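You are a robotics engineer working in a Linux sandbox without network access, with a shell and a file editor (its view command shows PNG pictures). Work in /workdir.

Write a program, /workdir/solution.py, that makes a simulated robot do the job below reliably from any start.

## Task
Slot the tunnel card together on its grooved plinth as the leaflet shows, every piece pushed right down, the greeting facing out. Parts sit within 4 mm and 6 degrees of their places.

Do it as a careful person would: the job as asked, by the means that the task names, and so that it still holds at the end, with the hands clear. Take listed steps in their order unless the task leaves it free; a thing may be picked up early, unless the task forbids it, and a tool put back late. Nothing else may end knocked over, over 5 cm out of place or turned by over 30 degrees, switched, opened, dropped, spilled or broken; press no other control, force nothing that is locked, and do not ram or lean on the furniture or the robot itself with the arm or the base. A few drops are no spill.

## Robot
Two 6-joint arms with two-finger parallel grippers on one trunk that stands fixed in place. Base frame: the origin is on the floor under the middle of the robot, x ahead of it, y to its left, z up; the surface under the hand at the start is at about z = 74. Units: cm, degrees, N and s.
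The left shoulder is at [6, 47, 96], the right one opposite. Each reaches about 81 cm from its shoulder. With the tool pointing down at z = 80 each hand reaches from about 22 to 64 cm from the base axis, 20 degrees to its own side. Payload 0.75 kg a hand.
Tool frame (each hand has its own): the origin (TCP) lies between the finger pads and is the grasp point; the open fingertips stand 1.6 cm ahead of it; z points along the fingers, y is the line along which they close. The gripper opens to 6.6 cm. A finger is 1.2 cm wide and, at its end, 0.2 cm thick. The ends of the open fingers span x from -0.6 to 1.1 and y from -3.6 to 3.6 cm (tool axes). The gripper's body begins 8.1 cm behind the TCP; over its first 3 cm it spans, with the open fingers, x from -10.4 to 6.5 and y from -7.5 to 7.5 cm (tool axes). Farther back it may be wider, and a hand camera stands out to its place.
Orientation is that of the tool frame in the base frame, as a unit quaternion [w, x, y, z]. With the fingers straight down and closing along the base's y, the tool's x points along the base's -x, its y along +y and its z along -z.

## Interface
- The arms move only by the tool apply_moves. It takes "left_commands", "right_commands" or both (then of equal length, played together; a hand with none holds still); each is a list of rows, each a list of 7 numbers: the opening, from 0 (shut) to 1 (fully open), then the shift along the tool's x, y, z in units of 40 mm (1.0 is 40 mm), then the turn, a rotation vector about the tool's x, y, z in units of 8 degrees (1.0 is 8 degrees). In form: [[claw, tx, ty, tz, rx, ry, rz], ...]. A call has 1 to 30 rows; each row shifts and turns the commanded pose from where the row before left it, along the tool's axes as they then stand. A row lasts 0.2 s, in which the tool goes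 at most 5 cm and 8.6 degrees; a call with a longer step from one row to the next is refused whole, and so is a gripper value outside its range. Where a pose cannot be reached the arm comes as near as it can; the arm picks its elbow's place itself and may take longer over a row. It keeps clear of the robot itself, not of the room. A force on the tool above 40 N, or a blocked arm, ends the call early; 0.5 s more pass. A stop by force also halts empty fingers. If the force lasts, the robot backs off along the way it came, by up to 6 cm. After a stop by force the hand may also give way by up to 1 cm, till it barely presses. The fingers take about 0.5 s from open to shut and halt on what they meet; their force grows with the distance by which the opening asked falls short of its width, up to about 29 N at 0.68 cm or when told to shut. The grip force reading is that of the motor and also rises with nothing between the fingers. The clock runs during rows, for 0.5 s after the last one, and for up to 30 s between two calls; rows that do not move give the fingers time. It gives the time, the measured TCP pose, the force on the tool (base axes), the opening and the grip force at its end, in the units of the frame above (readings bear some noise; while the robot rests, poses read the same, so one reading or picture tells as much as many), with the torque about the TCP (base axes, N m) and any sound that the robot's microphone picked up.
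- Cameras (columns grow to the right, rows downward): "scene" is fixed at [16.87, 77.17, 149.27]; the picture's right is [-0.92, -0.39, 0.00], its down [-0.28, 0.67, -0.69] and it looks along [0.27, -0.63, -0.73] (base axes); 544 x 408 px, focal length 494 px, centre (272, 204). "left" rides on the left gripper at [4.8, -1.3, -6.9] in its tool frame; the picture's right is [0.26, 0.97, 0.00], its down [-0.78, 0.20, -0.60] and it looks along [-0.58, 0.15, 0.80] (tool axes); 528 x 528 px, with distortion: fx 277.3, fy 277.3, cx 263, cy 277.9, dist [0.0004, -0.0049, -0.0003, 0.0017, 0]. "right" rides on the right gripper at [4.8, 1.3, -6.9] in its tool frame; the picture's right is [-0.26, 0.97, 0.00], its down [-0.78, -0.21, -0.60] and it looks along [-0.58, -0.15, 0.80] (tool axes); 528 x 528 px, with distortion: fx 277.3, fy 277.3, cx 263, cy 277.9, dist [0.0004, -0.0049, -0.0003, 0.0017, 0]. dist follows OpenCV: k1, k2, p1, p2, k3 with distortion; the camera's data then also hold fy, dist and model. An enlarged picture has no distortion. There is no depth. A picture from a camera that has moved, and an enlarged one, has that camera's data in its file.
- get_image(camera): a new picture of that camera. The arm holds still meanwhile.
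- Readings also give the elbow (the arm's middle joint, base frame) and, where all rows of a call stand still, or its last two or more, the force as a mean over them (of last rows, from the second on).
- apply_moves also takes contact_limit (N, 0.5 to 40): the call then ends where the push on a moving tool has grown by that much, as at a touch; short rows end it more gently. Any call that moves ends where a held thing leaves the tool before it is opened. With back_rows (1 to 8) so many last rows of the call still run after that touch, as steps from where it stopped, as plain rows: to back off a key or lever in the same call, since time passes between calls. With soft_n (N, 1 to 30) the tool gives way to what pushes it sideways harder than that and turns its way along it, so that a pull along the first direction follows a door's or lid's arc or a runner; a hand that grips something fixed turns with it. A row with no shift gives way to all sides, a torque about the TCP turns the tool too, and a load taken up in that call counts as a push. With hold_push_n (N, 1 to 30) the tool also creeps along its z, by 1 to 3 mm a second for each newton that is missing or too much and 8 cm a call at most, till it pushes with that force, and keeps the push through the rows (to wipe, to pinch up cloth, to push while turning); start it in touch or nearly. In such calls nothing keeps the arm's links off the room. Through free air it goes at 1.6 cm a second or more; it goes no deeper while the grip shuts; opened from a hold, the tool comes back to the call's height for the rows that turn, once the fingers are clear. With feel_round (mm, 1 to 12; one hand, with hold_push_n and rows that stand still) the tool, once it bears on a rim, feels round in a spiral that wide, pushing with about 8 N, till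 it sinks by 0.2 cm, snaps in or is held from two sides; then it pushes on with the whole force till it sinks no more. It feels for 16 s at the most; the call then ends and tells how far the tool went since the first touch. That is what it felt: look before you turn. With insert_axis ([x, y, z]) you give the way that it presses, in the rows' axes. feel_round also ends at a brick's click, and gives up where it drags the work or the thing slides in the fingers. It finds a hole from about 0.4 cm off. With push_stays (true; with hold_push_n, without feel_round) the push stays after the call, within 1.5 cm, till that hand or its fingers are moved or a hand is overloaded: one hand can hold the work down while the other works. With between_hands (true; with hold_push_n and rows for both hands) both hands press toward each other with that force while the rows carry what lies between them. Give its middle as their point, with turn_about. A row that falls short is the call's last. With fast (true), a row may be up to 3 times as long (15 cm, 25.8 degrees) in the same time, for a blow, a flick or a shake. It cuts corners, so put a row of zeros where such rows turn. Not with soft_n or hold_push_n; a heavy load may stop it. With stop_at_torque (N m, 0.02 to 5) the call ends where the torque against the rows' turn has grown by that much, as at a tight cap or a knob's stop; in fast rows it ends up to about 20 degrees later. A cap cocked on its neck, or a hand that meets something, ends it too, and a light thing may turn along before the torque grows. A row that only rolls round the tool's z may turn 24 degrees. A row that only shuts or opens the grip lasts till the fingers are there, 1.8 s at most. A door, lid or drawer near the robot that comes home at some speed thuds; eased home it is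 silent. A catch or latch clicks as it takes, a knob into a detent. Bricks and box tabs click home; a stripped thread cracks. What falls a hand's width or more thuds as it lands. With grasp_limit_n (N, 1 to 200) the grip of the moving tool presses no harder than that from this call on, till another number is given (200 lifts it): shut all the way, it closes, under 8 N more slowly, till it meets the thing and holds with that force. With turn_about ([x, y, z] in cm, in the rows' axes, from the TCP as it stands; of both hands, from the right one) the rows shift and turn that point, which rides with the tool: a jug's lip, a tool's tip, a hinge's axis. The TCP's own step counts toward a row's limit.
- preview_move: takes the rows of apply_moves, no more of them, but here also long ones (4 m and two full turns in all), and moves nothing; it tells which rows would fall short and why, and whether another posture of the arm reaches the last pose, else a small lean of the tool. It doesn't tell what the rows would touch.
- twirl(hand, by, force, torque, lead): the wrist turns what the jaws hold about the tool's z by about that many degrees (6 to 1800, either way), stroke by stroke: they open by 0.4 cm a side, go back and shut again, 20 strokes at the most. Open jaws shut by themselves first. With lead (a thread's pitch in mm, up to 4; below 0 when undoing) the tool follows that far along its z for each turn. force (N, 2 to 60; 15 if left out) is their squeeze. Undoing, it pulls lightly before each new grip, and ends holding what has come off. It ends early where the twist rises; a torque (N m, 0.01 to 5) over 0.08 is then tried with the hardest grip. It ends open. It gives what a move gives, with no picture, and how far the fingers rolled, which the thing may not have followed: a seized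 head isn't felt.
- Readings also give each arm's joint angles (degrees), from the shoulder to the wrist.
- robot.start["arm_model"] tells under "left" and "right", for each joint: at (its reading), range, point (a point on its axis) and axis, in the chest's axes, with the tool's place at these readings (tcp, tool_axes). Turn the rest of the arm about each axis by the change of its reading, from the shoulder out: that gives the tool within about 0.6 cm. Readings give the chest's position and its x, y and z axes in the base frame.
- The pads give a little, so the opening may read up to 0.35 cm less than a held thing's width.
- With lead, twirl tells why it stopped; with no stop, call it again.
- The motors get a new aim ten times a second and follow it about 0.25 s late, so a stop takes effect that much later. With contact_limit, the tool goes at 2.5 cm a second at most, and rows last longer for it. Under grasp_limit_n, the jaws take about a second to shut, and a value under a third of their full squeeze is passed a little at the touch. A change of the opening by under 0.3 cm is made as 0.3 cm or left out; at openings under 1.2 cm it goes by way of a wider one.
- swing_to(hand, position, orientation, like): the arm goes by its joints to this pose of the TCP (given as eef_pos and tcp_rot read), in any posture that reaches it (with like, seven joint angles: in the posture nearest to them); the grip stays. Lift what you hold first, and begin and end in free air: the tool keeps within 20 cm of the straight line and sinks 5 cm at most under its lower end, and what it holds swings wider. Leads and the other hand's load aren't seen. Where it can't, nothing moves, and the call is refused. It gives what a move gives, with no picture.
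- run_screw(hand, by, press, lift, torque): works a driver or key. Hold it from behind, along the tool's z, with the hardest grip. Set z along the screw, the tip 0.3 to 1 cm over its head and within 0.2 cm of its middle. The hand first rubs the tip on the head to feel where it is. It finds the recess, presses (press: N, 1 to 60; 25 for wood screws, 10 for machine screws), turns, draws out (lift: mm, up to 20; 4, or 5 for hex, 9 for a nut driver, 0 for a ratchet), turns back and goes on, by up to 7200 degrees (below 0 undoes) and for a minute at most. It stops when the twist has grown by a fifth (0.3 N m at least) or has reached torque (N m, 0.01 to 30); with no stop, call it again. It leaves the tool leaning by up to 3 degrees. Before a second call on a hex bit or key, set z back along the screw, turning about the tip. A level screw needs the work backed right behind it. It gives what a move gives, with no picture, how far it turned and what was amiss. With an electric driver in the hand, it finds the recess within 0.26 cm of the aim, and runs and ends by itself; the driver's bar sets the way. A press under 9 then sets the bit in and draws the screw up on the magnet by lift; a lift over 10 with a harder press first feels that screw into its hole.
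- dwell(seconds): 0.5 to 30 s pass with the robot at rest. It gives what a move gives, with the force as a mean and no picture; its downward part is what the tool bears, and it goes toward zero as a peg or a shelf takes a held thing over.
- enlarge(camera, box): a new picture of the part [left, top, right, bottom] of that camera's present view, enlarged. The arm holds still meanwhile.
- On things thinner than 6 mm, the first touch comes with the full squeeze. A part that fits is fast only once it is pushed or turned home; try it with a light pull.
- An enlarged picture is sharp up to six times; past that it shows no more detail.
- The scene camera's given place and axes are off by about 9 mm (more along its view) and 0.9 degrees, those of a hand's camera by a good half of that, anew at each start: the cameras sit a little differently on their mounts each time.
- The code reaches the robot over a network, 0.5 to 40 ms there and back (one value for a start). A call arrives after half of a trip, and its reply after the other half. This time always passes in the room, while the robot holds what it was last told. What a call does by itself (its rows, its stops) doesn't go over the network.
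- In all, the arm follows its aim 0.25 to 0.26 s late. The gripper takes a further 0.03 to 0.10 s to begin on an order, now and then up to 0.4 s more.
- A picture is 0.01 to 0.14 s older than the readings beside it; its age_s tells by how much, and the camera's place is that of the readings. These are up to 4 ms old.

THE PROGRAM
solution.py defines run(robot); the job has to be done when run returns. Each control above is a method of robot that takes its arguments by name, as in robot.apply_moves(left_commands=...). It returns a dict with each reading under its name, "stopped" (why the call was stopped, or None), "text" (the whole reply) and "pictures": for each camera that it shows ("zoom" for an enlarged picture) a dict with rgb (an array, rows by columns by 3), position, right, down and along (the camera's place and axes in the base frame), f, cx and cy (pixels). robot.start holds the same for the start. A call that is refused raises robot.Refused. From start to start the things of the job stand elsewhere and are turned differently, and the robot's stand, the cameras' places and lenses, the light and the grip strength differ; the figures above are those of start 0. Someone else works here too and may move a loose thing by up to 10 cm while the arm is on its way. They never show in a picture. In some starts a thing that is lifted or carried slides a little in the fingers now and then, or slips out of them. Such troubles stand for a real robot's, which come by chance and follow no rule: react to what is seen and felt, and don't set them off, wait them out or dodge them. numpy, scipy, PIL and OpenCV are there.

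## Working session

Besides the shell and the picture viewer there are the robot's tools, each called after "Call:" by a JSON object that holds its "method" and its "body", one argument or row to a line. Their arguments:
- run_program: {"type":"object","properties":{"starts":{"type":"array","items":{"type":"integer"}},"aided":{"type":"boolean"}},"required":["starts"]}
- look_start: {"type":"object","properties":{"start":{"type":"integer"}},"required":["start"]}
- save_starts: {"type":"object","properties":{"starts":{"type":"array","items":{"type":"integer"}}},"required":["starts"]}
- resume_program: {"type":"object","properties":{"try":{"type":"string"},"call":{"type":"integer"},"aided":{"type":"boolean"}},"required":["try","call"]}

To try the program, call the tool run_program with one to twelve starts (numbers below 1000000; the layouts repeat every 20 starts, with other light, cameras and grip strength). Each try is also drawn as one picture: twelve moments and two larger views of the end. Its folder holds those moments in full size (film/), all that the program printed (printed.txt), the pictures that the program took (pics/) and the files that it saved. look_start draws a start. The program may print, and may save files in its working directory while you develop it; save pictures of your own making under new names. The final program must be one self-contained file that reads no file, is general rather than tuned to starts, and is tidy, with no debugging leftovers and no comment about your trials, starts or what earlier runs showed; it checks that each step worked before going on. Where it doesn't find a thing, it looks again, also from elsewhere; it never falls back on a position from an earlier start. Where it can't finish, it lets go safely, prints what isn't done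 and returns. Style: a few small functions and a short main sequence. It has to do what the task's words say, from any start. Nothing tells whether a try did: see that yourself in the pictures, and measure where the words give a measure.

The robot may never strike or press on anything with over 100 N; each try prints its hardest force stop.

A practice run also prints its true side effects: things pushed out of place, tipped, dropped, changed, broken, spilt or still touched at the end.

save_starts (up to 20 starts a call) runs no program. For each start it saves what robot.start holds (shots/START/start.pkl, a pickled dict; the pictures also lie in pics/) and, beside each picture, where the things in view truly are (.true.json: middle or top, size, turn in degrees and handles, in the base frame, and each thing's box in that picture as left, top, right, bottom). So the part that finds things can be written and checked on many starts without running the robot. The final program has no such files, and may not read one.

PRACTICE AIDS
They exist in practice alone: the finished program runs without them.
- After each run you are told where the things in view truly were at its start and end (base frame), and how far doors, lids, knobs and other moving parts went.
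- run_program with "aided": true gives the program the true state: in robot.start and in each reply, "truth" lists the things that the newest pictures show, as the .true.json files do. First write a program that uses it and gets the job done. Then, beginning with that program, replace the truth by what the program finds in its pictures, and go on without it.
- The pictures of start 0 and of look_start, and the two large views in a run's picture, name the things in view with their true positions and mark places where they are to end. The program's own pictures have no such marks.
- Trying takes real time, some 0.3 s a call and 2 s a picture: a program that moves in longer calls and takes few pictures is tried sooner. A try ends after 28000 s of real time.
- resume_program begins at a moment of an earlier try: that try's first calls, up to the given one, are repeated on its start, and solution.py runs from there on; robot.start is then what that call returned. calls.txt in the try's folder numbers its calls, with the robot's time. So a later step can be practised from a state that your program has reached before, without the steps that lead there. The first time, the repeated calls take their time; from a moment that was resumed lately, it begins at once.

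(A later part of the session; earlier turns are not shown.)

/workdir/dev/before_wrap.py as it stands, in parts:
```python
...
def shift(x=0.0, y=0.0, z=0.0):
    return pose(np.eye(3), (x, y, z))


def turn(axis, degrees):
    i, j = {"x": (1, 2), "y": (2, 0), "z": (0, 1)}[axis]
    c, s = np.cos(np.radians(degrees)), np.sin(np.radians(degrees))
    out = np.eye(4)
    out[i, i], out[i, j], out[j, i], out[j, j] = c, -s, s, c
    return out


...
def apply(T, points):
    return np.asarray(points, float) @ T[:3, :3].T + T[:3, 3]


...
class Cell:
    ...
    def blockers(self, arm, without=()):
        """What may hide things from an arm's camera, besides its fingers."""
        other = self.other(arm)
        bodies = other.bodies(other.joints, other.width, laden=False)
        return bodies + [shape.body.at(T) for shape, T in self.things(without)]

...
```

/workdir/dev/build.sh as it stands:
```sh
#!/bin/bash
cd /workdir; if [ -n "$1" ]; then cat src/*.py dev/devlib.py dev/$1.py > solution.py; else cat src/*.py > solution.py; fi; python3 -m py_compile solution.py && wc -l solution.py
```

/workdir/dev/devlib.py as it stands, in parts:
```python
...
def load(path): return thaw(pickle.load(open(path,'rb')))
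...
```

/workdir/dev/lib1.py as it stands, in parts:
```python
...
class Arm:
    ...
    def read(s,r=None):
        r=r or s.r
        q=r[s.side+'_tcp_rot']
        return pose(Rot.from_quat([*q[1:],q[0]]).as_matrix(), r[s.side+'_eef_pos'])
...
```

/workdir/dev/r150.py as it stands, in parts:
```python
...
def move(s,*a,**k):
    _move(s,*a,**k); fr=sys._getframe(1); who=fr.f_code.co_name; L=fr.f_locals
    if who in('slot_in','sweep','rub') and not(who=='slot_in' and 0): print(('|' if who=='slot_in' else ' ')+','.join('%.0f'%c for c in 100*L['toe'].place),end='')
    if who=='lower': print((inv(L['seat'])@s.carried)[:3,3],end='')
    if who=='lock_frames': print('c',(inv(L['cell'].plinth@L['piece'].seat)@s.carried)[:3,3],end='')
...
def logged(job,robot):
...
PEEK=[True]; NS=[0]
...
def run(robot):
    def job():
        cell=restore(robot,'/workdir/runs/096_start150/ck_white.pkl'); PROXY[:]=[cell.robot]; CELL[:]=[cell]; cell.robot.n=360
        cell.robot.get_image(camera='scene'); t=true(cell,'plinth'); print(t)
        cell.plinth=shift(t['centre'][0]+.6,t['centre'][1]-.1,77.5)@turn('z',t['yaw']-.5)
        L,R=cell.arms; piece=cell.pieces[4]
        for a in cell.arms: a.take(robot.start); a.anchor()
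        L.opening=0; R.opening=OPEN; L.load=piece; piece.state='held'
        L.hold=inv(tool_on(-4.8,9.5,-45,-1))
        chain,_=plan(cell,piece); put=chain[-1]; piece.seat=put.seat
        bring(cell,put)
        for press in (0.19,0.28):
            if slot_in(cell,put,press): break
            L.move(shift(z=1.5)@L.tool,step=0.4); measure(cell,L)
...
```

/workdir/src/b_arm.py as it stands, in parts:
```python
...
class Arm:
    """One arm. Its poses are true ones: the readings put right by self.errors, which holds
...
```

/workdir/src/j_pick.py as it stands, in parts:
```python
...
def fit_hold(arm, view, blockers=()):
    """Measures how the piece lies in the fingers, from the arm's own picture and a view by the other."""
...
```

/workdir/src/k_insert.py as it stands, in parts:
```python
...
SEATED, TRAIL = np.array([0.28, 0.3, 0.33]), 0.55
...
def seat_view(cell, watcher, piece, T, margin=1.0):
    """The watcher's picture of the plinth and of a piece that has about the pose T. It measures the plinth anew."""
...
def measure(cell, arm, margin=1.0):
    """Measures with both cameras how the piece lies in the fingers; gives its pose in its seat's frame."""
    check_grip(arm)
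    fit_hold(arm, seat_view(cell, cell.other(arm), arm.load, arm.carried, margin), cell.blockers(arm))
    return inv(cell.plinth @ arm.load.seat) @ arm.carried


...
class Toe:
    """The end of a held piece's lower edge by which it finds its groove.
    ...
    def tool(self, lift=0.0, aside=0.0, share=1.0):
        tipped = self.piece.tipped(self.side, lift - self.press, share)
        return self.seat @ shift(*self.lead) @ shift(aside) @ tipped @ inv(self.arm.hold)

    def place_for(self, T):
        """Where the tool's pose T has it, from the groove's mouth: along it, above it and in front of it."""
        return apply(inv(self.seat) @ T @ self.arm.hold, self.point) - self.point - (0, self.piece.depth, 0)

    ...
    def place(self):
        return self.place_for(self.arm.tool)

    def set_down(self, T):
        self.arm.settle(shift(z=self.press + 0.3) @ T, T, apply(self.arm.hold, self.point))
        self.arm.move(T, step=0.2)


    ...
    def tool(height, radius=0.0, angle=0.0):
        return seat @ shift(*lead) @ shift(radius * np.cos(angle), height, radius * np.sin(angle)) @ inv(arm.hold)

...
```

```bash
cd /workdir && cat > dev/t30.py <<'EOF'
import glob,re,sys,numpy as np
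rows=[]
for f in sorted(glob.glob('/workdir/runs/0[89]*/log.txt')):
    if '097_' in f: continue
    cur=None; out=[]
    for l in open(f):
        m=re.match(r'== (\w+) (\w+)',l)
        if m: cur=m.group(1) if m.group(2) in('back','frame') else None
        if cur and re.match(r' -?\d+,-?\d+,-?\d+',l):
            s=re.match(r'((?: -?\d+,-?\d+,-?\d+)+)(\|?)',l); pts=[tuple(map(int,p.split(','))) for p in s.group(1).split()]
            out.append(f"{cur[0]}:{pts[0][1]}/{pts[0][2]}>{pts[-1][2]}{'' if s.group(2) else 'X'}"); rows.append((pts[0][1],pts[0][2],pts[-1][2],bool(s.group(2))))
    print(f.split('/')[3],*out)
r=np.array(rows); print(len(r),np.percentile(r[:,2],[1,10,25,50,75,90,97,100]),(r[:,3]==0).sum())
EOF
python3 dev/t30.py
```

```text
083_start105 y:5/-20>37 p:2/-30>49 g:4/-30>56 p:1/-25>50 w:3/-20>58
083_start108 y:-16/5>42 p:-5/-22>28 g:-4/-5>44 p:7/-32>-4 p:7/-23>53 w:0/-15>29
083_start112 y:4/-20>33 p:-2/-21>8 g:5/-12>67 p:-14/-3>83 w:-3/-23>30
084_start115 y:3/-37>54 p:-2/1>131X p:-3/-6>35 g:1/-35>86 p:-7/-2>8 w:-1/-17>27
084_start116 y:0/-7>24 p:-1/-12>27 g:-1/-22>76 p:0/-22>23 w:4/-34>71
084_start117 y:1/-9>25 p:3/-25>66 g:-17/-5>6 p:0/-16>60 w:-4/-7>17
084_start118 y:3/-24>45 p:4/-37>48 g:-2/-8>62 p:7/-17>36 w:11/-33>126X w:3/-9>43
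084_start119 y:4/-33>71 p:2/-13>36 g:1/-26>62 p:6/-9>11 w:11/-13>58
084_start120 y:2/-43>51 p:9/-36>31 g:0/-35>42 p:7/-40>-1 w:-2/-33>44
084_start121 y:6/-43>67 p:-7/-13>68 g:4/-22>53 p:5/-34>12 w:4/-29>79
084_start122 y:-2/-17>66 p:3/-31>80 g:1/-19>78 p:1/-31>82 w:-3/-23>113
084_start123 y:2/-30>20 p:4/-23>43 g:-5/-21>48 p:1/3>39 w:-2/-26>18 w:5/-31>29
084_start126 y:5/-24>53 p:5/-31>24 g:5/-28>82 p:2/-19>2 w:3/-22>61
084_start128 y:4/-27>51 p:3/-25>79 g:5/-41>78 p:5/-21>79 w:3/-26>48
084_start132 y:-1/-14>25 p:2/-22>43 g:-1/-5>61 p:1/-26>24 w:2/-9>19
085_start43 y:3/-15>66 p:8/-23>45 g:0/-17>74 p:1/-12>12 w:0/-18>59
085_start46 y:1/-26>47 p:6/-29>52 g:1/-27>28 p:-4/-22>34 w:-1/-19>16 w:5/-25>48
085_start66 y:1/-31>36 p:1/-15>56 g:0/-33>135X g:-2/-19>20 p:6/-36>37 w:4/-27>63
085_start70 y:5/-29>77 p:1/-18>49 g:3/-33>58 p:8/-27>132X p:5/-27>17 w:5/-31>65
087_start136 y:0/-27>86 p:-10/-13>134 g:3/-28>66 p:-2/-35>16 w:3/-30>73
087_start139 y:-1/-26>54 p:-8/-15>47 g:2/-19>21 p:-2/0>32 w:2/-15>24
087_start143 y:4/-34>57 p:6/-16>102 g:-1/-27>27 p:4/-1>129X p:9/-1>25 w:3/-22>36
087_start62 y:2/-9>48 p:2/-24>55 g:7/-25>50 p:4/-29>88 w:5/-13>44
087_start63 y:1/-37>40 p:0/-28>50 g:1/-32>48 p:6/-12>66 w:2/-31>57
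087_start67 y:8/-36>60 p:2/-6>20 g:3/-28>66 p:10/-23>6 w:1/-27>89
091_start143 y:3/-25>17 p:5/-30>65 g:-6/-32>44 p:1/-4>20 w:-3/-13>32
094_start105 y:3/-11>19 p:1/-28>70 g:4/-34>86 p:5/-18>55 w:8/-39>55
094_start136 y:-3/-30>84 p:4/-30>54 g:3/-23>54 p:9/-40>37 w:1/-13>87
094_start143 y:-3/-16>36 p:1/-6>28 g:-6/-21>23 p:4/-10>61 w:2/-17>31
096_start150 y:2/-19>97 p:-13/-3>55 g:6/-45>138 p:3/-27>130X p:-10/-7>20 w:8/-34>120
096_start151 y:6/-32>24 p:4/-31>93 g:-4/-21>46 p:3/-29>89 w:0/-14>21
096_start156 y:0/-30>50 p:-7/-26>38 g:1/-19>42 p:3/-28>55 w:1/-19>29
169 [  1.04  19.    29.    49.    66.    86.2  129.96 138.  ] 6
```

```bash
cd /workdir && python3 - <<'EOF'
s=open('dev/r150.py').read()
s=s[:s.index("        for press in (0.19,0.28):")]
open('dev/r150base.py','w').write(s)
open('dev/r150b.py','w').write(s+'''        PEEK[0]=False
        def real(toe):
            s=L; hold=s.hold.copy(); P=cell.plinth.copy(); out=sys.stdout; sys.stdout=open(os.devnull,'w')
            try:
                fit_hold(s,seat_view(cell,R,s.load,s.carried),cell.blockers(s))
                r=apply(inv(cell.plinth@s.load.seat)@s.carried,toe.point)-toe.point-(0,s.load.depth,0)
            except Trouble as e: r=np.zeros(3)
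            sys.stdout=out; s.hold=hold; cell.plinth=P; return r
        _play=Arm.play; TOE=[]
        def play(s,*a,**k):
            _play(s,*a,**k)
            if TOE and sys._getframe(1).f_code.co_name=='settle': print('  settle',TOE[0].place,s.aim-s.joints)
        Arm.play=play
        for press,ease in ((0.19,-0.015),(0.10,0.0),(0.19,-0.03)):
            toe=Toe(cell,put,press); TOE[:]=[toe]
            rolled=lambda ahead: toe.tool()@turn('z',(ahead-TRAIL)/lever)
            lever=apply(inv(L.hold)@turn('z',1)@L.hold,toe.point)[2]
            toe.lead[1:]=-toe.press-toe.place_for(rolled(-0.3))[1],TRAIL
            print('TRY',press,ease,'lever',lever*57.3)
            toe.set_down(rolled(-0.3)); print('  down',toe.place,L.aim-L.joints,L.force,L.width,real(toe))
            for k,ahead in enumerate(np.arange(-0.2,2.4,0.1)):
                toe.press+=ease if toe.place[2]>0.3 else 0
                L.move(rolled(ahead-0.05),rolled(ahead))
                print(f'  {toe.press:.2f}',toe.place,L.force,L.width,real(toe) if k%3==2 else '')
                if toe.place[2]>1.5 or toe.place[1]<-0.25: break
            L.move(shift(z=1.5)@L.tool,step=0.4); measure(cell,L)
    logged(job,robot)
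''')
EOF
dev/build.sh r150b
```

```text
1869 solution.py
```

Call:
{"method": "resume_program", "body": {
  "try": "095_start150",
  "call": 360,
  "aided": true
}}

```text
start 150: the program ran to its end; ended at 859 s after 133 calls; force stops 0; side effects: layer white is still touched; picture: runs/098_start150/film.png
truly, at the start (base frame, cm): grooved plinth middle [45.2, 19.2, 76.3], turned -10.0 degrees; yellow back panel middle [51.5, 50.9, 80.7], turned -91.0 degrees; purple frame middle [40.1, -12.4, 80.7], turned -91.0 degrees; green frame middle [32.3, 51.4, 80.7], turned -91.0 degrees; pink frame middle [49.6, -12.7, 80.7], turned -91.0 degrees; white frame middle [41.7, 51.2, 80.7], turned -91.0 degrees; slotted strip middle [46.2, 36.0, 76.8], turned -91.0 degrees; slotted strip middle [36.7, 36.3, 76.8], turned -91.0 degrees; orange card butterfly middle [31.0, -9.4, 78.1], turned -91.0 degrees; blue card butterfly middle [31.3, 2.6, 78.1], turned -91.0 degrees; greeting plaque middle [43.3, 2.5, 76.9], turned -91.0 degrees; grey project board middle [40.7, 19.4, 75.1], turned -91.0 degrees; tunnel card leaflet middle [71.6, 13.6, 87.3], turned -93.0 degrees
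truly, at the end (base frame, cm): grooved plinth middle [32.8, 15.5, 76.3], turned -89.0 degrees; yellow back panel middle [38.6, 15.5, 81.9], turned -89.0 degrees; purple frame middle [36.5, 15.5, 81.9], turned -89.0 degrees; green frame middle [34.6, 15.5, 81.9], turned -89.0 degrees; pink frame middle [32.8, 15.5, 81.9], turned -89.0 degrees; white frame middle [29.1, 16.7, 86.0], turned -87.0 degrees; slotted strip middle [46.0, 35.9, 76.8], turned -92.0 degrees; slotted strip middle [36.5, 36.2, 76.8], turned -92.0 degrees; orange card butterfly middle [30.6, -9.4, 78.1], turned -92.0 degrees; blue card butterfly middle [31.0, 2.6, 78.1], turned -92.0 degrees; greeting plaque middle [43.0, 2.4, 76.9], turned -92.0 degrees; grey project board middle [40.5, 19.3, 75.1], turned -92.0 degrees; tunnel card leaflet middle [71.6, 13.6, 87.3], turned -93.0 degrees

yel 0.10 pur 0.12 gre 0.03 pin 0.20 t3 whi 4.54 t12 lef 18.85 y87 rig 27.92 y87 ora 30.22 y-3 blu 7.96 y-3 gre 20.96 y-3
```

```bash
cd /workdir && cut -c1-200 runs/098_start150/log.txt
```

```text
{'name': 'grooved plinth', 'centre': [33.5, 15.4, 76.3], 'size': [16.0, 15.0, 2.4], 'yaw': -92.0, 'tilt': 0, 'foot_top_z': [75.1, 77.5]}

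== white frame held l-4.8/-45h 0.44 -1 0 363
P 0.87 0.66 [ 0.07 -0.06 -0.14] P 0.93 0.78 [ 0.02 -0.01 -0.  ] 0.75 0.76 0.76 d [ 0.1   0.   -0.    0.35 -0.35  0.04] at [-0.42  6.64  0.18  6.58 -0.7  11.2 ] 369
P 0.92 0.76 [-0.02  0.02 -0.01] 0.73 0.74 0.74 d [-0.    0.01  0.    0.03 -0.01  0.01] at [-0.44  2.89  0.33  6.03 -0.51 11.05] 373
TRY 0.19 -0.015 lever -7.695574387956618
  settle [ 0.24  0.06 -0.11] [-0.14 -0.54  0.16 -0.06 -0.04 -0.62]
  settle [-0.02  0.08 -0.34] [ 0.12 -0.21 -0.12 -0.15  0.31  0.35]
  settle [ 0.1   0.07 -0.19] [-0.08 -0.25 -0.15 -0.18  0.25  0.2 ]
  settle [ 0.08  0.12 -0.21] [ 0.05 -0.25 -0.03  0.06  0.08 -0.01]
  settle [ 0.    0.27 -0.32] [ 0.27  0.03  0.05  0.42 -0.02 -0.17]
  down [ 0.15  0.1  -0.48] [ 0.05  0.56  0.07 -0.01  0.14 -0.75] [-0.2  3.6 11.3] 0.14 [-0.02  0.03 -0.38]
  0.19 [ 0.28  0.12 -0.45] [ 0.7  2.2 10.5] 0.14 
  0.19 [ 0.32  0.1  -0.36] [-0.6 -1.3  8.4] 0.14 
  0.19 [ 0.29  0.05 -0.21] [0.9 2.5 9.3] 0.14 [ 0.07  0.02 -0.46]
  0.19 [ 0.33  0.06 -0.19] [ 0.8 -1.4  8.6] 0.14 
  0.19 [ 0.33  0.03 -0.05] [-1.   0.5  9.8] 0.17 
  0.19 [0.31 0.01 0.01] [-1.4  0.4  9.7] 0.17 [ 0.08  0.01 -0.48]
  0.19 [0.31 0.02 0.06] [-0.5 -2.7  9. ] 0.17 
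  0.19 [0.31 0.01 0.14] [0.9 0.8 7.6] 0.17 
  0.19 [ 0.31 -0.02  0.18] [3.1 0.6 9.3] 0.17 [ 0.09  0.03 -0.41]
  0.19 [ 0.32 -0.04  0.34] [-2.6 -0.4 10.1] 0.2 
  0.17 [ 0.31 -0.05  0.4 ] [3.1 0.  4.6] 0.2 
  0.16 [ 0.27 -0.06  0.53] [ 7.1 -1.2  0.2] 0.2 [ 0.09  0.02 -0.36]
  0.14 [ 0.14 -0.01  0.7 ] [ 7.  -1.  -2.8] 0.17 
  0.13 [0.17 0.   0.76] [ 5.6 -0.3 -4.8] 0.17 
  0.11 [0.15 0.01 0.94] [ 7.3 -1.  -4.8] 0.17 [0.04 0.   0.55]
  0.10 [0.15 0.02 0.97] [ 6.5 -1.  -3.8] 0.14 
  0.08 [0.12 0.02 1.14] [ 5.2  0.1 -5.2] 0.14 
  0.07 [0.12 0.03 1.23] [ 7.5 -1.3 -5.5] 0.14 [0.03 0.01 0.91]
  0.05 [0.13 0.03 1.34] [ 5.5  0.  -5.8] 0.14 
  0.04 [0.14 0.03 1.48] [ 4.7  0.1 -5.6] 0.14 
  0.02 [0.14 0.03 1.6 ] [ 3.6 -1.  -6.2] 0.14 [0.05 0.   1.34]
P 0.94 0.81 [ 0.03 -0.03  0.09] 0.74 0.74 0.74 d [ 0.02  0.01 -0.01  0.09  0.04 -0.01] at [-0.22  3.97  0.89  0.96  4.91 11.94] 420
TRY 0.1 0.0 lever -7.6706971299935125
  settle [ 0.23  0.29 -0.28] [-0.17 -0.01  0.06 -0.1   0.12 -0.27]
  down [ 0.22  0.08 -0.35] [-0.19  0.4   0.07 -0.01  0.24 -0.74] [-1.1  1.5 11.5] 0.14 [ 0.14  0.   -0.26]
  0.10 [ 0.26  0.06 -0.33] [-0.1  0.1  8.6] 0.14 
  0.10 [ 0.24  0.05 -0.24] [-0.5 -1.   9.7] 0.14 
  0.10 [ 0.24  0.03 -0.17] [ 0.4 -0.6  8.7] 0.14 [ 0.17 -0.   -0.33]
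  0.10 [ 0.25  0.01 -0.11] [ 1.  -0.3  7. ] 0.14 
  0.10 [ 0.25  0.02 -0.08] [ 0.7 -1.   7.5] 0.14 
  0.10 [ 0.23 -0.01  0.09] [-3.2 -1.9  8.3] 0.17 [ 0.17 -0.01 -0.35]
  0.10 [ 0.21 -0.02  0.17] [-0.4  2.1  8.3] 0.17 
  0.10 [ 0.22 -0.02  0.24] [1.7 0.6 7. ] 0.17 
  0.10 [ 0.22 -0.03  0.31] [0.6 1.3 8.2] 0.17 [ 0.2  -0.02 -0.31]
  0.10 [ 0.22 -0.03  0.4 ] [0.7 0.4 7.3] 0.2 
  0.10 [ 0.24 -0.05  0.43] [3.3 2.3 8.1] 0.2 
  0.10 [ 0.27 -0.03  0.44] [ 0.2  0.9 10.8] 0.2 [ 0.22 -0.01 -0.24]
  0.10 [ 0.26 -0.06  0.64] [ 1.  -0.1  6.8] 0.2 
  0.10 [ 0.25 -0.08  0.74] [-0.3 -0.4  8.8] 0.23 
  0.10 [ 0.24 -0.08  0.81] [1.8 1.  7.5] 0.23 [ 0.23 -0.03 -0.08]
  0.10 [ 0.07 -0.35  1.14] [2.7 1.8 4.6] 0.14 
P 0.98 0.87 [-0.1  -0.66  2.45] 0.73 0.73 0.74 d [-0.02  0.01  0.    0.03  0.06  0.54] at [-0.06  3.73  0.14  3.03  0.45 12.34] 454
TRY 0.19 -0.03 lever -7.626331201382782
  settle [ 0.21  0.25 -0.3 ] [-0.29 -0.01  0.11 -0.    0.33 -0.15]
  down [ 0.31  0.1  -0.39] [-0.05  0.41 -0.08 -0.33 -0.17  0.19] [ 0.9  1.5 11. ] 0.14 [ 0.2   0.   -0.31]
  0.19 [ 0.34  0.05 -0.22] [-2.1  0.3  9.3] 0.14 
  0.19 [ 0.35  0.04 -0.15] [-1.9 -0.1  9.7] 0.14 
  0.19 [ 0.35  0.02 -0.04] [-2.4 -0.8  8.9] 0.14 [ 0.26  0.01 -0.34]
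  0.19 [0.36 0.01 0.03] [-0.1 -0.1  8.1] 0.17 
  0.19 [ 0.35 -0.01  0.12] [0.6 0.8 6.6] 0.17 
  0.19 [ 0.34 -0.01  0.17] [-1.2  0.   7.7] 0.17 [ 0.25  0.   -0.3 ]
  0.19 [ 0.34 -0.03  0.31] [1.5 0.6 4.5] 0.17 
  0.16 [ 0.32 -0.04  0.37] [ 4.4  0.  -1.3] 0.2 
  0.13 [0.19 0.02 0.58] [ 5.  -0.8 -6.8] 0.14 [0.15 0.04 0.35]
  0.10 [0.17 0.04 0.68] [ 7.1 -0.1 -5.2] 0.14 
  0.07 [0.19 0.04 0.71] [ 7.5 -1.6 -6.7] 0.14 
  0.04 [0.14 0.03 1.  ] [ 4.  -1.7 -7.6] 0.14 [0.1  0.01 0.81]
  0.01 [0.12 0.03 1.12] [ 1.1 -0.7 -5.8] 0.14 
  -0.02 [0.1  0.03 1.23] [ 2.1  0.6 -6.4] 0.14 
  -0.05 [0.16 0.05 1.2 ] [ 5.1 -0.3 -7.2] 0.14 [0.13 0.05 1.07]
  -0.08 [0.15 0.04 1.35] [ 0.6 -0.9 -6.6] 0.14 
  -0.11 [0.11 0.04 1.36] [ 2.1 -1.7 -6.5] 0.14 
  -0.14 [0.09 0.05 1.6 ] [-0.6  1.2 -8.2] 0.14 [0.01 0.03 1.44]
P 0.97 0.88 [ 0.01 -0.05  0.27] 0.74 0.74 0.74 d [ 0.02 -0.02  0.   -0.1  -0.09 -0.01] at [-0.16  4.2   1.17  2.12  2.81 12.08] 492
REPORT yel 0.10 pur 0.12 gre 0.03 pin 0.20 t3 whi 4.54 t12 lef 18.85 y87 rig 27.92 y87 ora 30.22 y-3 blu 7.96 y-3 gre 20.96 y-3
```

```bash
cd /workdir; ls; ls dev | head -100; cat dev/build.sh; wc -l src/*.py; cat src/k_insert.py
```

```text
__pycache__
dev
lay.py
lay.txt
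lay2.py
pics
runs
shots
solution.py
src
src_bak_0535
src_bak_0700
src_bak_1000
src_bak_1200
src_bak_1500
src_bak_1530
start0
before_wrap.py
build.sh
cal0.pkl
cal13.pkl
cal3.pkl
devlib.py
e1.py
e2.py
e3.py
e4.py
e5.py
ed.py
errors.npy
errs.py
fake.py
final_1300.py
final_1530.py
final_1630.py
full.py
holders.pkl
hs.py
lib0.py
lib1.py
m1.py
m2.py
m3.py
m4.py
mkany.sh
mkres.sh
mont.py
off.py
pl.pkl
r150.py
r150b.py
r150base.py
res.py
sh.py
slides.py
st.py
t1.py
t10.py
t11.py
t12.py
t13.py
t14.py
t15.py
t16.py
t17.py
t18.py
t19.py
t2.py
t20.py
t21.py
t22.py
t23.py
t24.py
t25.py
t26.py
t27.py
t28.py
t29.py
t3.py
t30.py
t4.py
t5.py
t6.py
t7.py
t8.py
t9.py
tr.sh
v136.png
v143.png
v143b.png
var.py
vis0.py
vis1.py
x1.py
x10.py
x11.py
x12.py
x13.py
x14.py
x15.py
x16.py
x17.py
x2.py
x3.py
x4.py
x5.py
x6.py
x7.py
x8.py
x9.py
y1.py
y2.py
y3.py
#!/bin/bash
cd /workdir; if [ -n "$1" ]; then cat src/*.py dev/devlib.py dev/$1.py > solution.py; else cat src/*.py > solution.py; fi; python3 -m py_compile solution.py && wc -l solution.py
  103 src/a_base.py
  190 src/b_arm.py
  173 src/c_vision.py
   58 src/d_plinth.py
   97 src/e_pieces.py
  170 src/f_cell.py
   97 src/g_calibrate.py
   77 src/h_survey.py
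  172 src/i_push.py
  246 src/j_pick.py
  219 src/k_insert.py
   77 src/z_main.py
 1679 total


# ---------------------------------------------------------------- seating a piece

SEATED, TRAIL = np.array([0.28, 0.3, 0.33]), 0.55
STAND_SPREADS = [(0.1, 0.3, 0.05, 1.5, 0.3, 1.5), (0.3, 0.8, 0.15, 3, 1, 4)]


def watch_seat(cell, watcher, piece, coming=()):
    outline = np.vstack([rim(piece.kind, cell.plinth @ piece.seat @ shift(y=1.5)), rim(BARE_PLINTH, cell.plinth)])
    bearing = heading(cell.plinth) + 90 + watcher.sign * (10 if piece.kind.lean else 50)
    cell.watch(watcher, outline, bearing, 35, 30, coming=coming)


def seat_view(cell, watcher, piece, T, margin=1.0):
    """The watcher's picture of the plinth and of a piece that has about the pose T. It measures the plinth anew."""
    view = watcher.look(np.vstack([rim(piece.kind, T), rim(BARE_PLINTH, cell.plinth)]), margin)
    view.blockers += cell.blockers(watcher, ["plinth", piece.name])
    cell.plinth = confirm_plinth(cell, view, [piece.kind.body.at(T)])
    view.blockers.append(BARE_PLINTH.body.at(cell.plinth))
    return view


def measure(cell, arm, margin=1.0):
    """Measures with both cameras how the piece lies in the fingers; gives its pose in its seat's frame."""
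    check_grip(arm)
    fit_hold(arm, seat_view(cell, cell.other(arm), arm.load, arm.carried, margin), cell.blockers(arm))
    return inv(cell.plinth @ arm.load.seat) @ arm.carried


def feet(piece, T):
    """Where a piece's two lower corners are from their places, for its pose T in its seat's frame."""
    corners = np.array([(-piece.kind.foot, 0, 0), (piece.kind.foot, 0, 0)])
    return apply(T, corners) - corners


def bring(cell, put):
    """Sets the other camera to watch the seat and brings the piece over it. It is looked at before it comes down."""
    arm, watcher, piece = put.arm, cell.other(put.arm), put.arm.load

    def over(height):
        return cell.plinth @ piece.seat @ piece.tipped(put.side, height) @ inv(arm.hold)

    watch_seat(cell, watcher, piece, [body for T in (over(HOVER), over(1.2), cell.plinth @ piece.seat @ inv(arm.hold))
                                      for body in arm.bodies(arm.joints_for(T), 0, False)])
    seat_view(cell, watcher, piece, arm.carried)
    cell.travel(arm, arm.joints_for(over(HOVER)), 0)
    measure(cell, arm, 2.5)
    if norm(untwist(put.tool @ arm.hold)[3:]) > 12 and not any(
            way.seat is put.seat and way.side == put.side for way in puttings(cell, piece, [held(arm)])):
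        raise Trouble(f"the {piece.name} has turned in the fingers")
    arm.move(over(HOVER), over(1.2), step=0.8)
    measure(cell, arm)


class Toe:
    """The end of a held piece's lower edge by which it finds its groove.
    lead is by how much the command is to lie beside the place of the toe, in the seat's frame."""

    def __init__(self, cell, put, press):
        self.arm, self.piece, self.side, self.press = put.arm, put.arm.load, put.side, press
        self.seat, self.point = cell.plinth @ self.piece.seat, np.array([put.side * self.piece.kind.toe, 0, 0])
        self.inward = -0.14 * put.side
        self.lead = np.array([self.inward, 0, 0])

    def tool(self, lift=0.0, aside=0.0, share=1.0):
        tipped = self.piece.tipped(self.side, lift - self.press, share)
        return self.seat @ shift(*self.lead) @ shift(aside) @ tipped @ inv(self.arm.hold)

    def place_for(self, T):
        """Where the tool's pose T has it, from the groove's mouth: along it, above it and in front of it."""
        return apply(inv(self.seat) @ T @ self.arm.hold, self.point) - self.point - (0, self.piece.depth, 0)

    @property
    def place(self):
        return self.place_for(self.arm.tool)

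    def set_down(self, T):
        self.arm.settle(shift(z=self.press + 0.3) @ T, T, apply(self.arm.hold, self.point))
        self.arm.move(T, step=0.2)


def sweep(toe):
    """Draws a tall piece's toe forward by rolling the wrist alone, which keeps its push even, till it drops.
    The card gives in the fingers, so that the toe comes to the groove when the hand is TRAIL past it."""
    def rolled(ahead):
        return toe.tool() @ turn("z", (ahead - TRAIL) / lever)

    lever, heights = apply(inv(toe.arm.hold) @ turn("z", 1) @ toe.arm.hold, toe.point)[2], []
    toe.lead[1:] = -toe.press - toe.place_for(rolled(-0.3))[1], TRAIL
    toe.set_down(rolled(-0.3))
    for ahead in np.arange(-0.2, 2.4, 0.1):
        heights.append(toe.place[1])
        toe.press += np.clip(heights[-1] - 0.13, 0, 0.05) + 0.005
        toe.arm.move(rolled(ahead - 0.05), rolled(ahead))
        if toe.place[1] < (np.mean(heights[-3:]) - 0.085 if ahead > 0.05 else -0.2):
            toe.lead[1:] = 0, 0.15
            return True
        if toe.place[2] > 1.25:
            break
    return False


def rub(toe):
    """Works a low piece's toe forward, rubbing it to and fro against friction, till it drops."""
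    toe.lead[2], drop = -0.3, -0.2
    toe.set_down(toe.tool())
    while toe.place[1] > drop:
        along, height, ahead = toe.place
        if ahead > 0.6 or toe.lead[2] > 1.3:
            return False
        drop = max(min(height, 0.03) - 0.1, -0.2) if ahead > -0.25 else -0.2
        toe.press += np.clip(height, 0, 0.08) + 0.02
        toe.lead += (0.4 * (toe.inward - along), 0, 0.1)
        toe.arm.move(toe.tool(aside=0.3), toe.tool(aside=-0.3), toe.tool(), step=0.15)
    toe.lead[2] -= 0.1
    return True


def slot_in(cell, put, press):
    """Sets the piece on one toe behind its groove and brings it forward till the toe drops in. Then it is
    laid level, with the toe against the groove's end, and pushed down. Tells whether it went in."""
    arm, piece, toe = put.arm, put.arm.load, Toe(cell, put, press)
    if not (sweep if piece.kind.height > 8 else rub)(toe):
        return False
    toe.press, toe.lead[0] = max(toe.press, 0.3), toe.lead[0] - 0.7 * toe.inward
    for share, sink in ((1, 0.1), (0.75, 0.25), (0.5, 0.35), (0.25, 0.35), (0, 0.4)):
        arm.move(toe.tool(-sink, share=share), step=0.2)
        toe.lead += 0.4 * ((0.1 * put.side, 0, 0) - toe.place) * (1, 0, 1)
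    if feet(piece, measure(cell, arm))[:, 1].max() > piece.depth - 0.2:
        return False
    arm.move(cell.plinth @ piece.seat @ shift(toe.lead[0], -0.4, toe.lead[2]) @ inv(arm.hold), step=0.2)
    return True


def find_groove(cell, put):
    for press in (0.19, 0.28, 0.14, 0.38):
        if slot_in(cell, put, press):
            return
        put.arm.move(shift(z=1.5) @ put.arm.tool, step=0.4)
        measure(cell, put.arm)
    raise Trouble(f"the {put.arm.load.name} does not find its groove")


def lower(arm, seat, depth, end):
    """Lowers the held piece straight into a seat of some depth, down to the height end.
    Where it catches, it is circled a little and kept from being pushed aside."""
    def tool(height, radius=0.0, angle=0.0):
        return seat @ shift(*lead) @ shift(radius * np.cos(angle), height, radius * np.sin(angle)) @ inv(arm.hold)

    lead = np.zeros(3)
    arm.settle(tool(depth + 0.2), tool(0))
    for height in np.linspace(depth - 0.4, end, 5):
        arm.move(tool(height), step=0.15)
        for radius in (0.25, 0.45, 0.6):
            place = (inv(seat) @ arm.carried)[:3, 3]
            if place[1] < max(height, 0) + 0.25:
                break
            lead = np.clip(lead - place * (0.6, 0, 0.4), -0.8, 0.8)
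            arm.move(*(tool(height, radius, angle) for angle in np.arange(0, 7, 0.8)), tool(height), step=0.12)


def lock_frames(cell, put):
    """Lowers a strip into the frames' notches, sets the frames upright by it and pushes it down."""
    arm, piece, lead = put.arm, put.arm.load, 0.0
    lower(arm, cell.plinth @ piece.seat, piece.depth, put.short or -0.2)
    if feet(piece, measure(cell, arm))[:, 1].max() > put.short + 0.5:
        raise Trouble(f"the {piece.name} does not go down")
    for _ in range(6):
        arm.move(cell.plinth @ piece.seat @ shift(lead, put.short or -0.15) @ inv(arm.hold), step=0.06)
        off = (inv(cell.plinth @ piece.seat) @ arm.carried)[0, 3]
        if abs(off) < 0.1:
            break
        lead -= 0.7 * off


def inspect(cell, watcher, piece):
    """Measures a piece that stands at its seat; it counts as seated if it is right down in its place."""
    view = seat_view(cell, watcher, piece, cell.plinth @ piece.seat)
    found = nearest_fit([view], piece.kind, cell.plinth @ piece.seat, STAND_SPREADS)
    if found.share < 0.35:
        raise Trouble(f"the {piece.name} is not seen in its place")
    piece.pose = found.pose
    if np.all(abs(feet(piece, inv(cell.plinth @ piece.seat) @ found.pose)) < SEATED):
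        piece.state = "seated"


def put_in(cell, piece):
    """Takes a piece from where it is, stands it in its seat and inspects it."""
    chain, places = plan(cell, piece)
    if piece.state != "held":
        cell.park(cell.other(chain[0].arm))
        if piece.state == "waiting":
            locate_piece(cell, chain[0].arm, piece)
        pick(cell, chain[0], piece)
    if places:
        show(cell, chain[0].arm)
        chain, places = plan(cell, piece)
    for grasp, place in zip(chain[1:], places):
        hand_over(cell, grasp, place)
    put, piece.seat = chain[-1], chain[-1].seat
    bring(cell, put)
    (find_groove if piece.kind.lean else lock_frames)(cell, put)
    piece.state = "standing"
    let_go(put.arm, RELEASE_OPENING)
    inspect(cell, cell.other(put.arm), piece)


def seat(cell, piece):
    """Seats a piece. One that already stands at its seat gets a second look first."""
    if piece.state == "standing":
        watcher = cell.arms[int(cell.rng.normal(piece.seat[0, 3], 2) > 0)]
        watch_seat(cell, watcher, piece)
        inspect(cell, watcher, piece)
        cell.park(watcher)
    if piece.state != "seated":
        put_in(cell, piece)
    if piece.state != "seated":
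        raise Trouble(f"the {piece.name} is not right down in its place")
```

```bash
cd /workdir; cat src/z_main.py; cat dev/r150base.py; cat dev/t30.py
```

```text
# ---------------------------------------------------------------- the job

def clear_hand(cell, arm):
    """Lifts a hand out of the work and parks it."""
    if arm.load and not arm.gripping:
        at_seat = norm((inv(cell.plinth @ arm.load.seat) @ arm.carried)[:3, 3]) < arm.load.depth + 1
        arm.load.state = "standing" if at_seat else "waiting"
        let_go(arm, RELEASE_OPENING)
    above = shift(z=3.5) @ arm.tool
    if arm.tool[2, 3] < PLINTH_TOP + 14 and arm.slack(arm.joints_for(above)) > 0:
        arm.move(above, step=0.6)
    cell.park(arm)


def clear_hands(cell):
    first, second = cell.last_moved, cell.other(cell.last_moved)
    try:
        clear_hand(cell, first)
    finally:
        clear_hand(cell, second)


def persist(cell, step, *arguments):
    """Does a step. If it fails, things are looked for anew, from other places, and it is tried again."""
    for attempt in range(6):
        cell.variation = cell.rng.normal(0, (15, 5, 1.5)) if attempt else np.zeros(3)
        try:
            if attempt:
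                clear_hands(cell)
            if attempt and step is seat:
                arrange(cell)
            return step(cell, *arguments)
        except (Trouble, cell.robot.Refused) as trouble:
            print(f"Setback: {trouble}.")
    raise Trouble("too many setbacks")


def put_back(cell, arm):
    """Stands the held piece in an empty holder."""
    piece, points = arm.load, cell.fixtures()
    for other in (piece, *cell.pieces):
        T = other.holder @ UPRIGHT
        if (other.state != "waiting" and other.kind.foot >= piece.kind.foot
                and strain(cell, arm, [T @ shift(y=y) @ inv(arm.hold) for y in (0, 3)], points, 0) < np.inf):
            cell.travel(arm, arm.joints_for(T @ shift(y=3) @ inv(arm.hold)), 0)
            lower(arm, T, HOLDER_HEIGHT, 0)
            piece.state, piece.pose = "waiting", T
            return let_go(arm, RELEASE_OPENING)


def withdraw(cell):
    clear_hands(cell)
    for arm in cell.arms:
        if arm.load:
            put_back(cell, arm)
            cell.park(arm)


def run(robot):
    cell = Cell(robot)
    try:
        persist(cell, calibrate)
        persist(cell, arrange)
        for piece in cell.pieces:
            persist(cell, seat, piece)
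        for strip in (piece for piece in cell.pieces if piece.groove is None):
            strip.state = "standing"
            persist(cell, seat, strip)
    except Trouble:
        seated = [piece.name for piece in cell.pieces if piece.state == "seated"]
        print("Not done:", ", ".join(name for name in PIECES if name not in seated))
    try:
        persist(cell, withdraw)
    except Trouble:
        print("Not done: taking the hands away")
import traceback
_run=run; _seat=seat; _look=Arm.look; CELL=[]; SEEN={}
def tpose(t):
    return shift(*t['centre'])@turn('z',t['yaw'])
def report(cell):
    tr=cell.robot.truth
    if not tr: return ''
    P=[t for t in tr if 'plinth' in t['name']]
    if not P: return 'no plinth'
    P=shift(z=1.2)@tpose(P[0]); out=[]
    for p in cell.pieces:
        c=[t for t in tr if t['name'].split()[0]==p.name.split()[0] or ('strip' in p.name and 'strip' in t['name'])]
        if not c: out.append(p.name[:3]+'?'); continue
        want=apply(p.seat,(0,p.kind.height/2,0)); e,t=min(((apply(inv(P),t['centre'])-want,t) for t in c),key=lambda x:norm(x[0]))
        yaw=wrap(t['yaw']-heading(P@p.seat)); yaw=wrap(2*yaw)/2 if 'strip' in p.name else yaw
        out.append(f"{p.name[:3]} {norm(e):.2f}"+(f"{e}" if 0.2<norm(e)<3 else '')+(f" t{t['tilt']}" if t['tilt']>1 else '')+(f" y{yaw:.0f}" if abs(yaw)>2.5 else ''))
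    return ' '.join(out)
def seat(cell,piece):
    CELL[:]=[cell]; k=SEEN[piece.name]=SEEN.get(piece.name,0)+1; checkpoint(cell,piece.name[:5].strip()+('' if k==1 else str(k))); _seat(cell,piece)
def look(s,*a):
    v=_look(s,*a); v.rgb=np.asarray(v.rgb,'uint8'); pickle.dump(freeze(v),open(f'v{s.robot.n}.pkl','wb'))
    if s.robot.truth: open('truth.txt','a').write(f"{s.robot.n} "+'; '.join(f"{t['name'][:6]} {t['centre']} {t['yaw']} {t['tilt']}" for t in s.robot.truth if 'yaw' in t and 'tilt' in t and 'centre' in t)+'\n')
    return v
Arm.look=look
def after(name,f):
    g=globals()[name]
    def w(*a,**k):
        r=g(*a,**k); f(r,sys._getframe(1),*a,**k); return r
    globals()[name]=w
def _f(r,fr,views,shape,guess,spread,blockers=()):
    who=fr.f_code.co_name
    if who=='<listcomp>': who=fr.f_back.f_code.co_name
    if who=='nearest_fit': print(f'{r.share:.2f}',end=' ')
    elif who=='locate_piece': print('L',round(r.share,2),untwist(inv(guess)@r.pose))
    elif who=='confirm_plinth': print('P' if fr.f_back.f_back.f_code.co_name!='check_plinth' and fr.f_back.f_code.co_name!='check_plinth' else 'CHK',round(r.share,2),round(r.least,2),untwist(inv(guess)@r.pose)[[0,1,5]],end=' ')
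after('fit',_f)
after('nearest_fit',lambda r,fr,v,s,guess,*a:print('d',untwist(inv(guess)@r.pose),end=' '))
after('measure',lambda r,fr,cell,arm,*a:print('at',untwist(r),cell.robot.n))
after('inspect',lambda r,fr,cell,w,p:print('INSPECT',feet(p,inv(cell.plinth@p.seat)@p.pose).ravel(),p.state,cell.robot.n))
after('slot_in',lambda r,fr,*a:print('CATCH',r))
after('calibrate',lambda r,fr,cell:print('cal',cell.robot.n,*(a.errors for a in cell.arms),sep='\n'))
after('match_board',lambda r,fr,*a:print('board',untwist(r[0])[[0,1,5]],round(r[1],2)))
after('push_plinth',lambda r,fr,cell:print('push',untwist(inv(cell.board)@cell.plinth)[[0,1,5]],cell.robot.n))
after('close_on',lambda r,fr,cell,g,p,T:print('closed',untwist(inv(T@g.tool)@g.arm.tool)[:3],g.arm.width,cell.robot.n))
def _d(g):
    t=apply(g.tool,(0,0,TIP)); return f"{g.arm.side[0]}{t[0]:+.1f}/{np.degrees(np.arctan2(-g.tool[0,2],-g.tool[1,2])):+.0f}{'c' if g.tool[0,0]>0 else 'h'}"
after('plan',lambda r,fr,cell,p:print('\n==',p.name,p.state,*map(_d,r[0]),round(r[0][-1].cost,2),r[0][-1].side,r[0][-1].short,cell.robot.n))
after('show',lambda r,fr,cell,a:print('shown',cell.robot.n))
_move=Arm.move
def move(s,*a,**k):
    _move(s,*a,**k); fr=sys._getframe(1); who=fr.f_code.co_name; L=fr.f_locals
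    if who in('slot_in','sweep','rub') and not(who=='slot_in' and 0): print(('|' if who=='slot_in' else ' ')+','.join('%.0f'%c for c in 100*L['toe'].place),end='')
    if who=='lower': print((inv(L['seat'])@s.carried)[:3,3],end='')
    if who=='lock_frames': print('c',(inv(L['cell'].plinth@L['piece'].seat)@s.carried)[:3,3],end='')
Arm.move=move
_Trouble_init=Trouble.__init__
def _ti(s,*a):
    _Trouble_init(s,*a); print('\nRAISED',' < '.join(f.name for f in traceback.extract_stack()[-2:-9:-1]),PROXY[0].n if PROXY else '')
Trouble.__init__=_ti; PROXY=[]
def logged(job,robot):
    out=sys.stdout; log=open('log.txt','w'); sys.stdout=log
    try: job()
    except SystemExit: pass
    except Exception as e:
        traceback.print_exc(file=log); print('Not done: CRASH',repr(e))
    finally:
        sys.stdout=out; log.close(); t=open('log.txt').read().split('\n')
        print('\n'.join([l[l.find('Setback'):][9:150] for l in t if 'Setback' in l]+[l[l.find('Not done'):] for l in t if 'Not done' in l]))
        if CELL and robot.start.get('truth') is not None:
            CELL[0].robot.get_image(camera='scene'); r=report(CELL[0]); print(r); open('log.txt','a').write('REPORT '+r+'\n')
def run(robot):
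    PROXY[:]=[Proxy(robot)]; logged(lambda:_run(PROXY[0]),robot)
_travel=Cell.travel
def travel(s,arm,goal,opening):
    _travel(s,arm,goal,opening); open('sag.txt','a').write(' '.join('%.3f'%x for x in (arm.sign,bool(arm.load),*arm.aim,*(arm.command-arm.joints)))+'\n')
Cell.travel=travel
_settle=Arm.settle
def settle(s,T,*a,**k):
    who=sys._getframe(1).f_code.co_name; n=s.robot.n; e=apply(inv(T)@s.tool,(0,0,TIP))-(0,0,TIP); _settle(s,T,*a,**k)
    if who=='close_on': print('settle',e,s.robot.n-n,apply(inv(T)@s.tool,(0,0,TIP))-(0,0,TIP))
Arm.settle=settle
PEEK=[True]; NS=[0]
_move2=Arm.move
def move2(s,*a,**k):
    fr=sys._getframe(1); who=fr.f_code.co_name; L=fr.f_locals
    _move(s,*a,**k)
    if who in('slot_in','sweep','rub'):
        toe=L['toe']; print(('|' if who=='slot_in' else ' ')+','.join('%.0f'%c for c in 100*toe.place),end='')
        NS[0]+=1
        if who=='sweep' and PEEK[0] and NS[0]%3==0:
            cell=CELL[0]; hold=s.hold.copy(); P=cell.plinth.copy(); out=sys.stdout; sys.stdout=open(os.devnull,'w')
            try:
                fit_hold(s,seat_view(cell,cell.other(s),s.load,s.carried),cell.blockers(s))
                real=apply(inv(cell.plinth@s.load.seat)@s.carried,toe.point)-toe.point-(0,s.load.depth,0)
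                msg=f" <real {real} dhold {untwist(inv(hold)@s.hold)[3:]} plinth {untwist(inv(P)@cell.plinth)[[0,1,5]]} press {toe.press:.2f} n{cell.robot.n}>\n"
            except Trouble as e: msg=f' <{e}>\n'
            sys.stdout=out; print(msg,end=''); s.hold=hold; cell.plinth=P
Arm.move=move2
def run(robot):
    def job():
        cell=restore(robot,'/workdir/runs/096_start150/ck_white.pkl'); PROXY[:]=[cell.robot]; CELL[:]=[cell]; cell.robot.n=360
        cell.robot.get_image(camera='scene'); t=true(cell,'plinth'); print(t)
        cell.plinth=shift(t['centre'][0]+.6,t['centre'][1]-.1,77.5)@turn('z',t['yaw']-.5)
        L,R=cell.arms; piece=cell.pieces[4]
        for a in cell.arms: a.take(robot.start); a.anchor()
        L.opening=0; R.opening=OPEN; L.load=piece; piece.state='held'
        L.hold=inv(tool_on(-4.8,9.5,-45,-1))
        chain,_=plan(cell,piece); put=chain[-1]; piece.seat=put.seat
        bring(cell,put)
import glob,re,sys,numpy as np
rows=[]
for f in sorted(glob.glob('/workdir/runs/0[89]*/log.txt')):
    if '097_' in f: continue
    cur=None; out=[]
    for l in open(f):
        m=re.match(r'== (\w+) (\w+)',l)
        if m: cur=m.group(1) if m.group(2) in('back','frame') else None
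        if cur and re.match(r' -?\d+,-?\d+,-?\d+',l):
            s=re.match(r'((?: -?\d+,-?\d+,-?\d+)+)(\|?)',l); pts=[tuple(map(int,p.split(','))) for p in s.group(1).split()]
            out.append(f"{cur[0]}:{pts[0][1]}/{pts[0][2]}>{pts[-1][2]}{'' if s.group(2) else 'X'}"); rows.append((pts[0][1],pts[0][2],pts[-1][2],bool(s.group(2))))
    print(f.split('/')[3],*out)
r=np.array(rows); print(len(r),np.percentile(r[:,2],[1,10,25,50,75,90,97,100]),(r[:,3]==0).sum())
```

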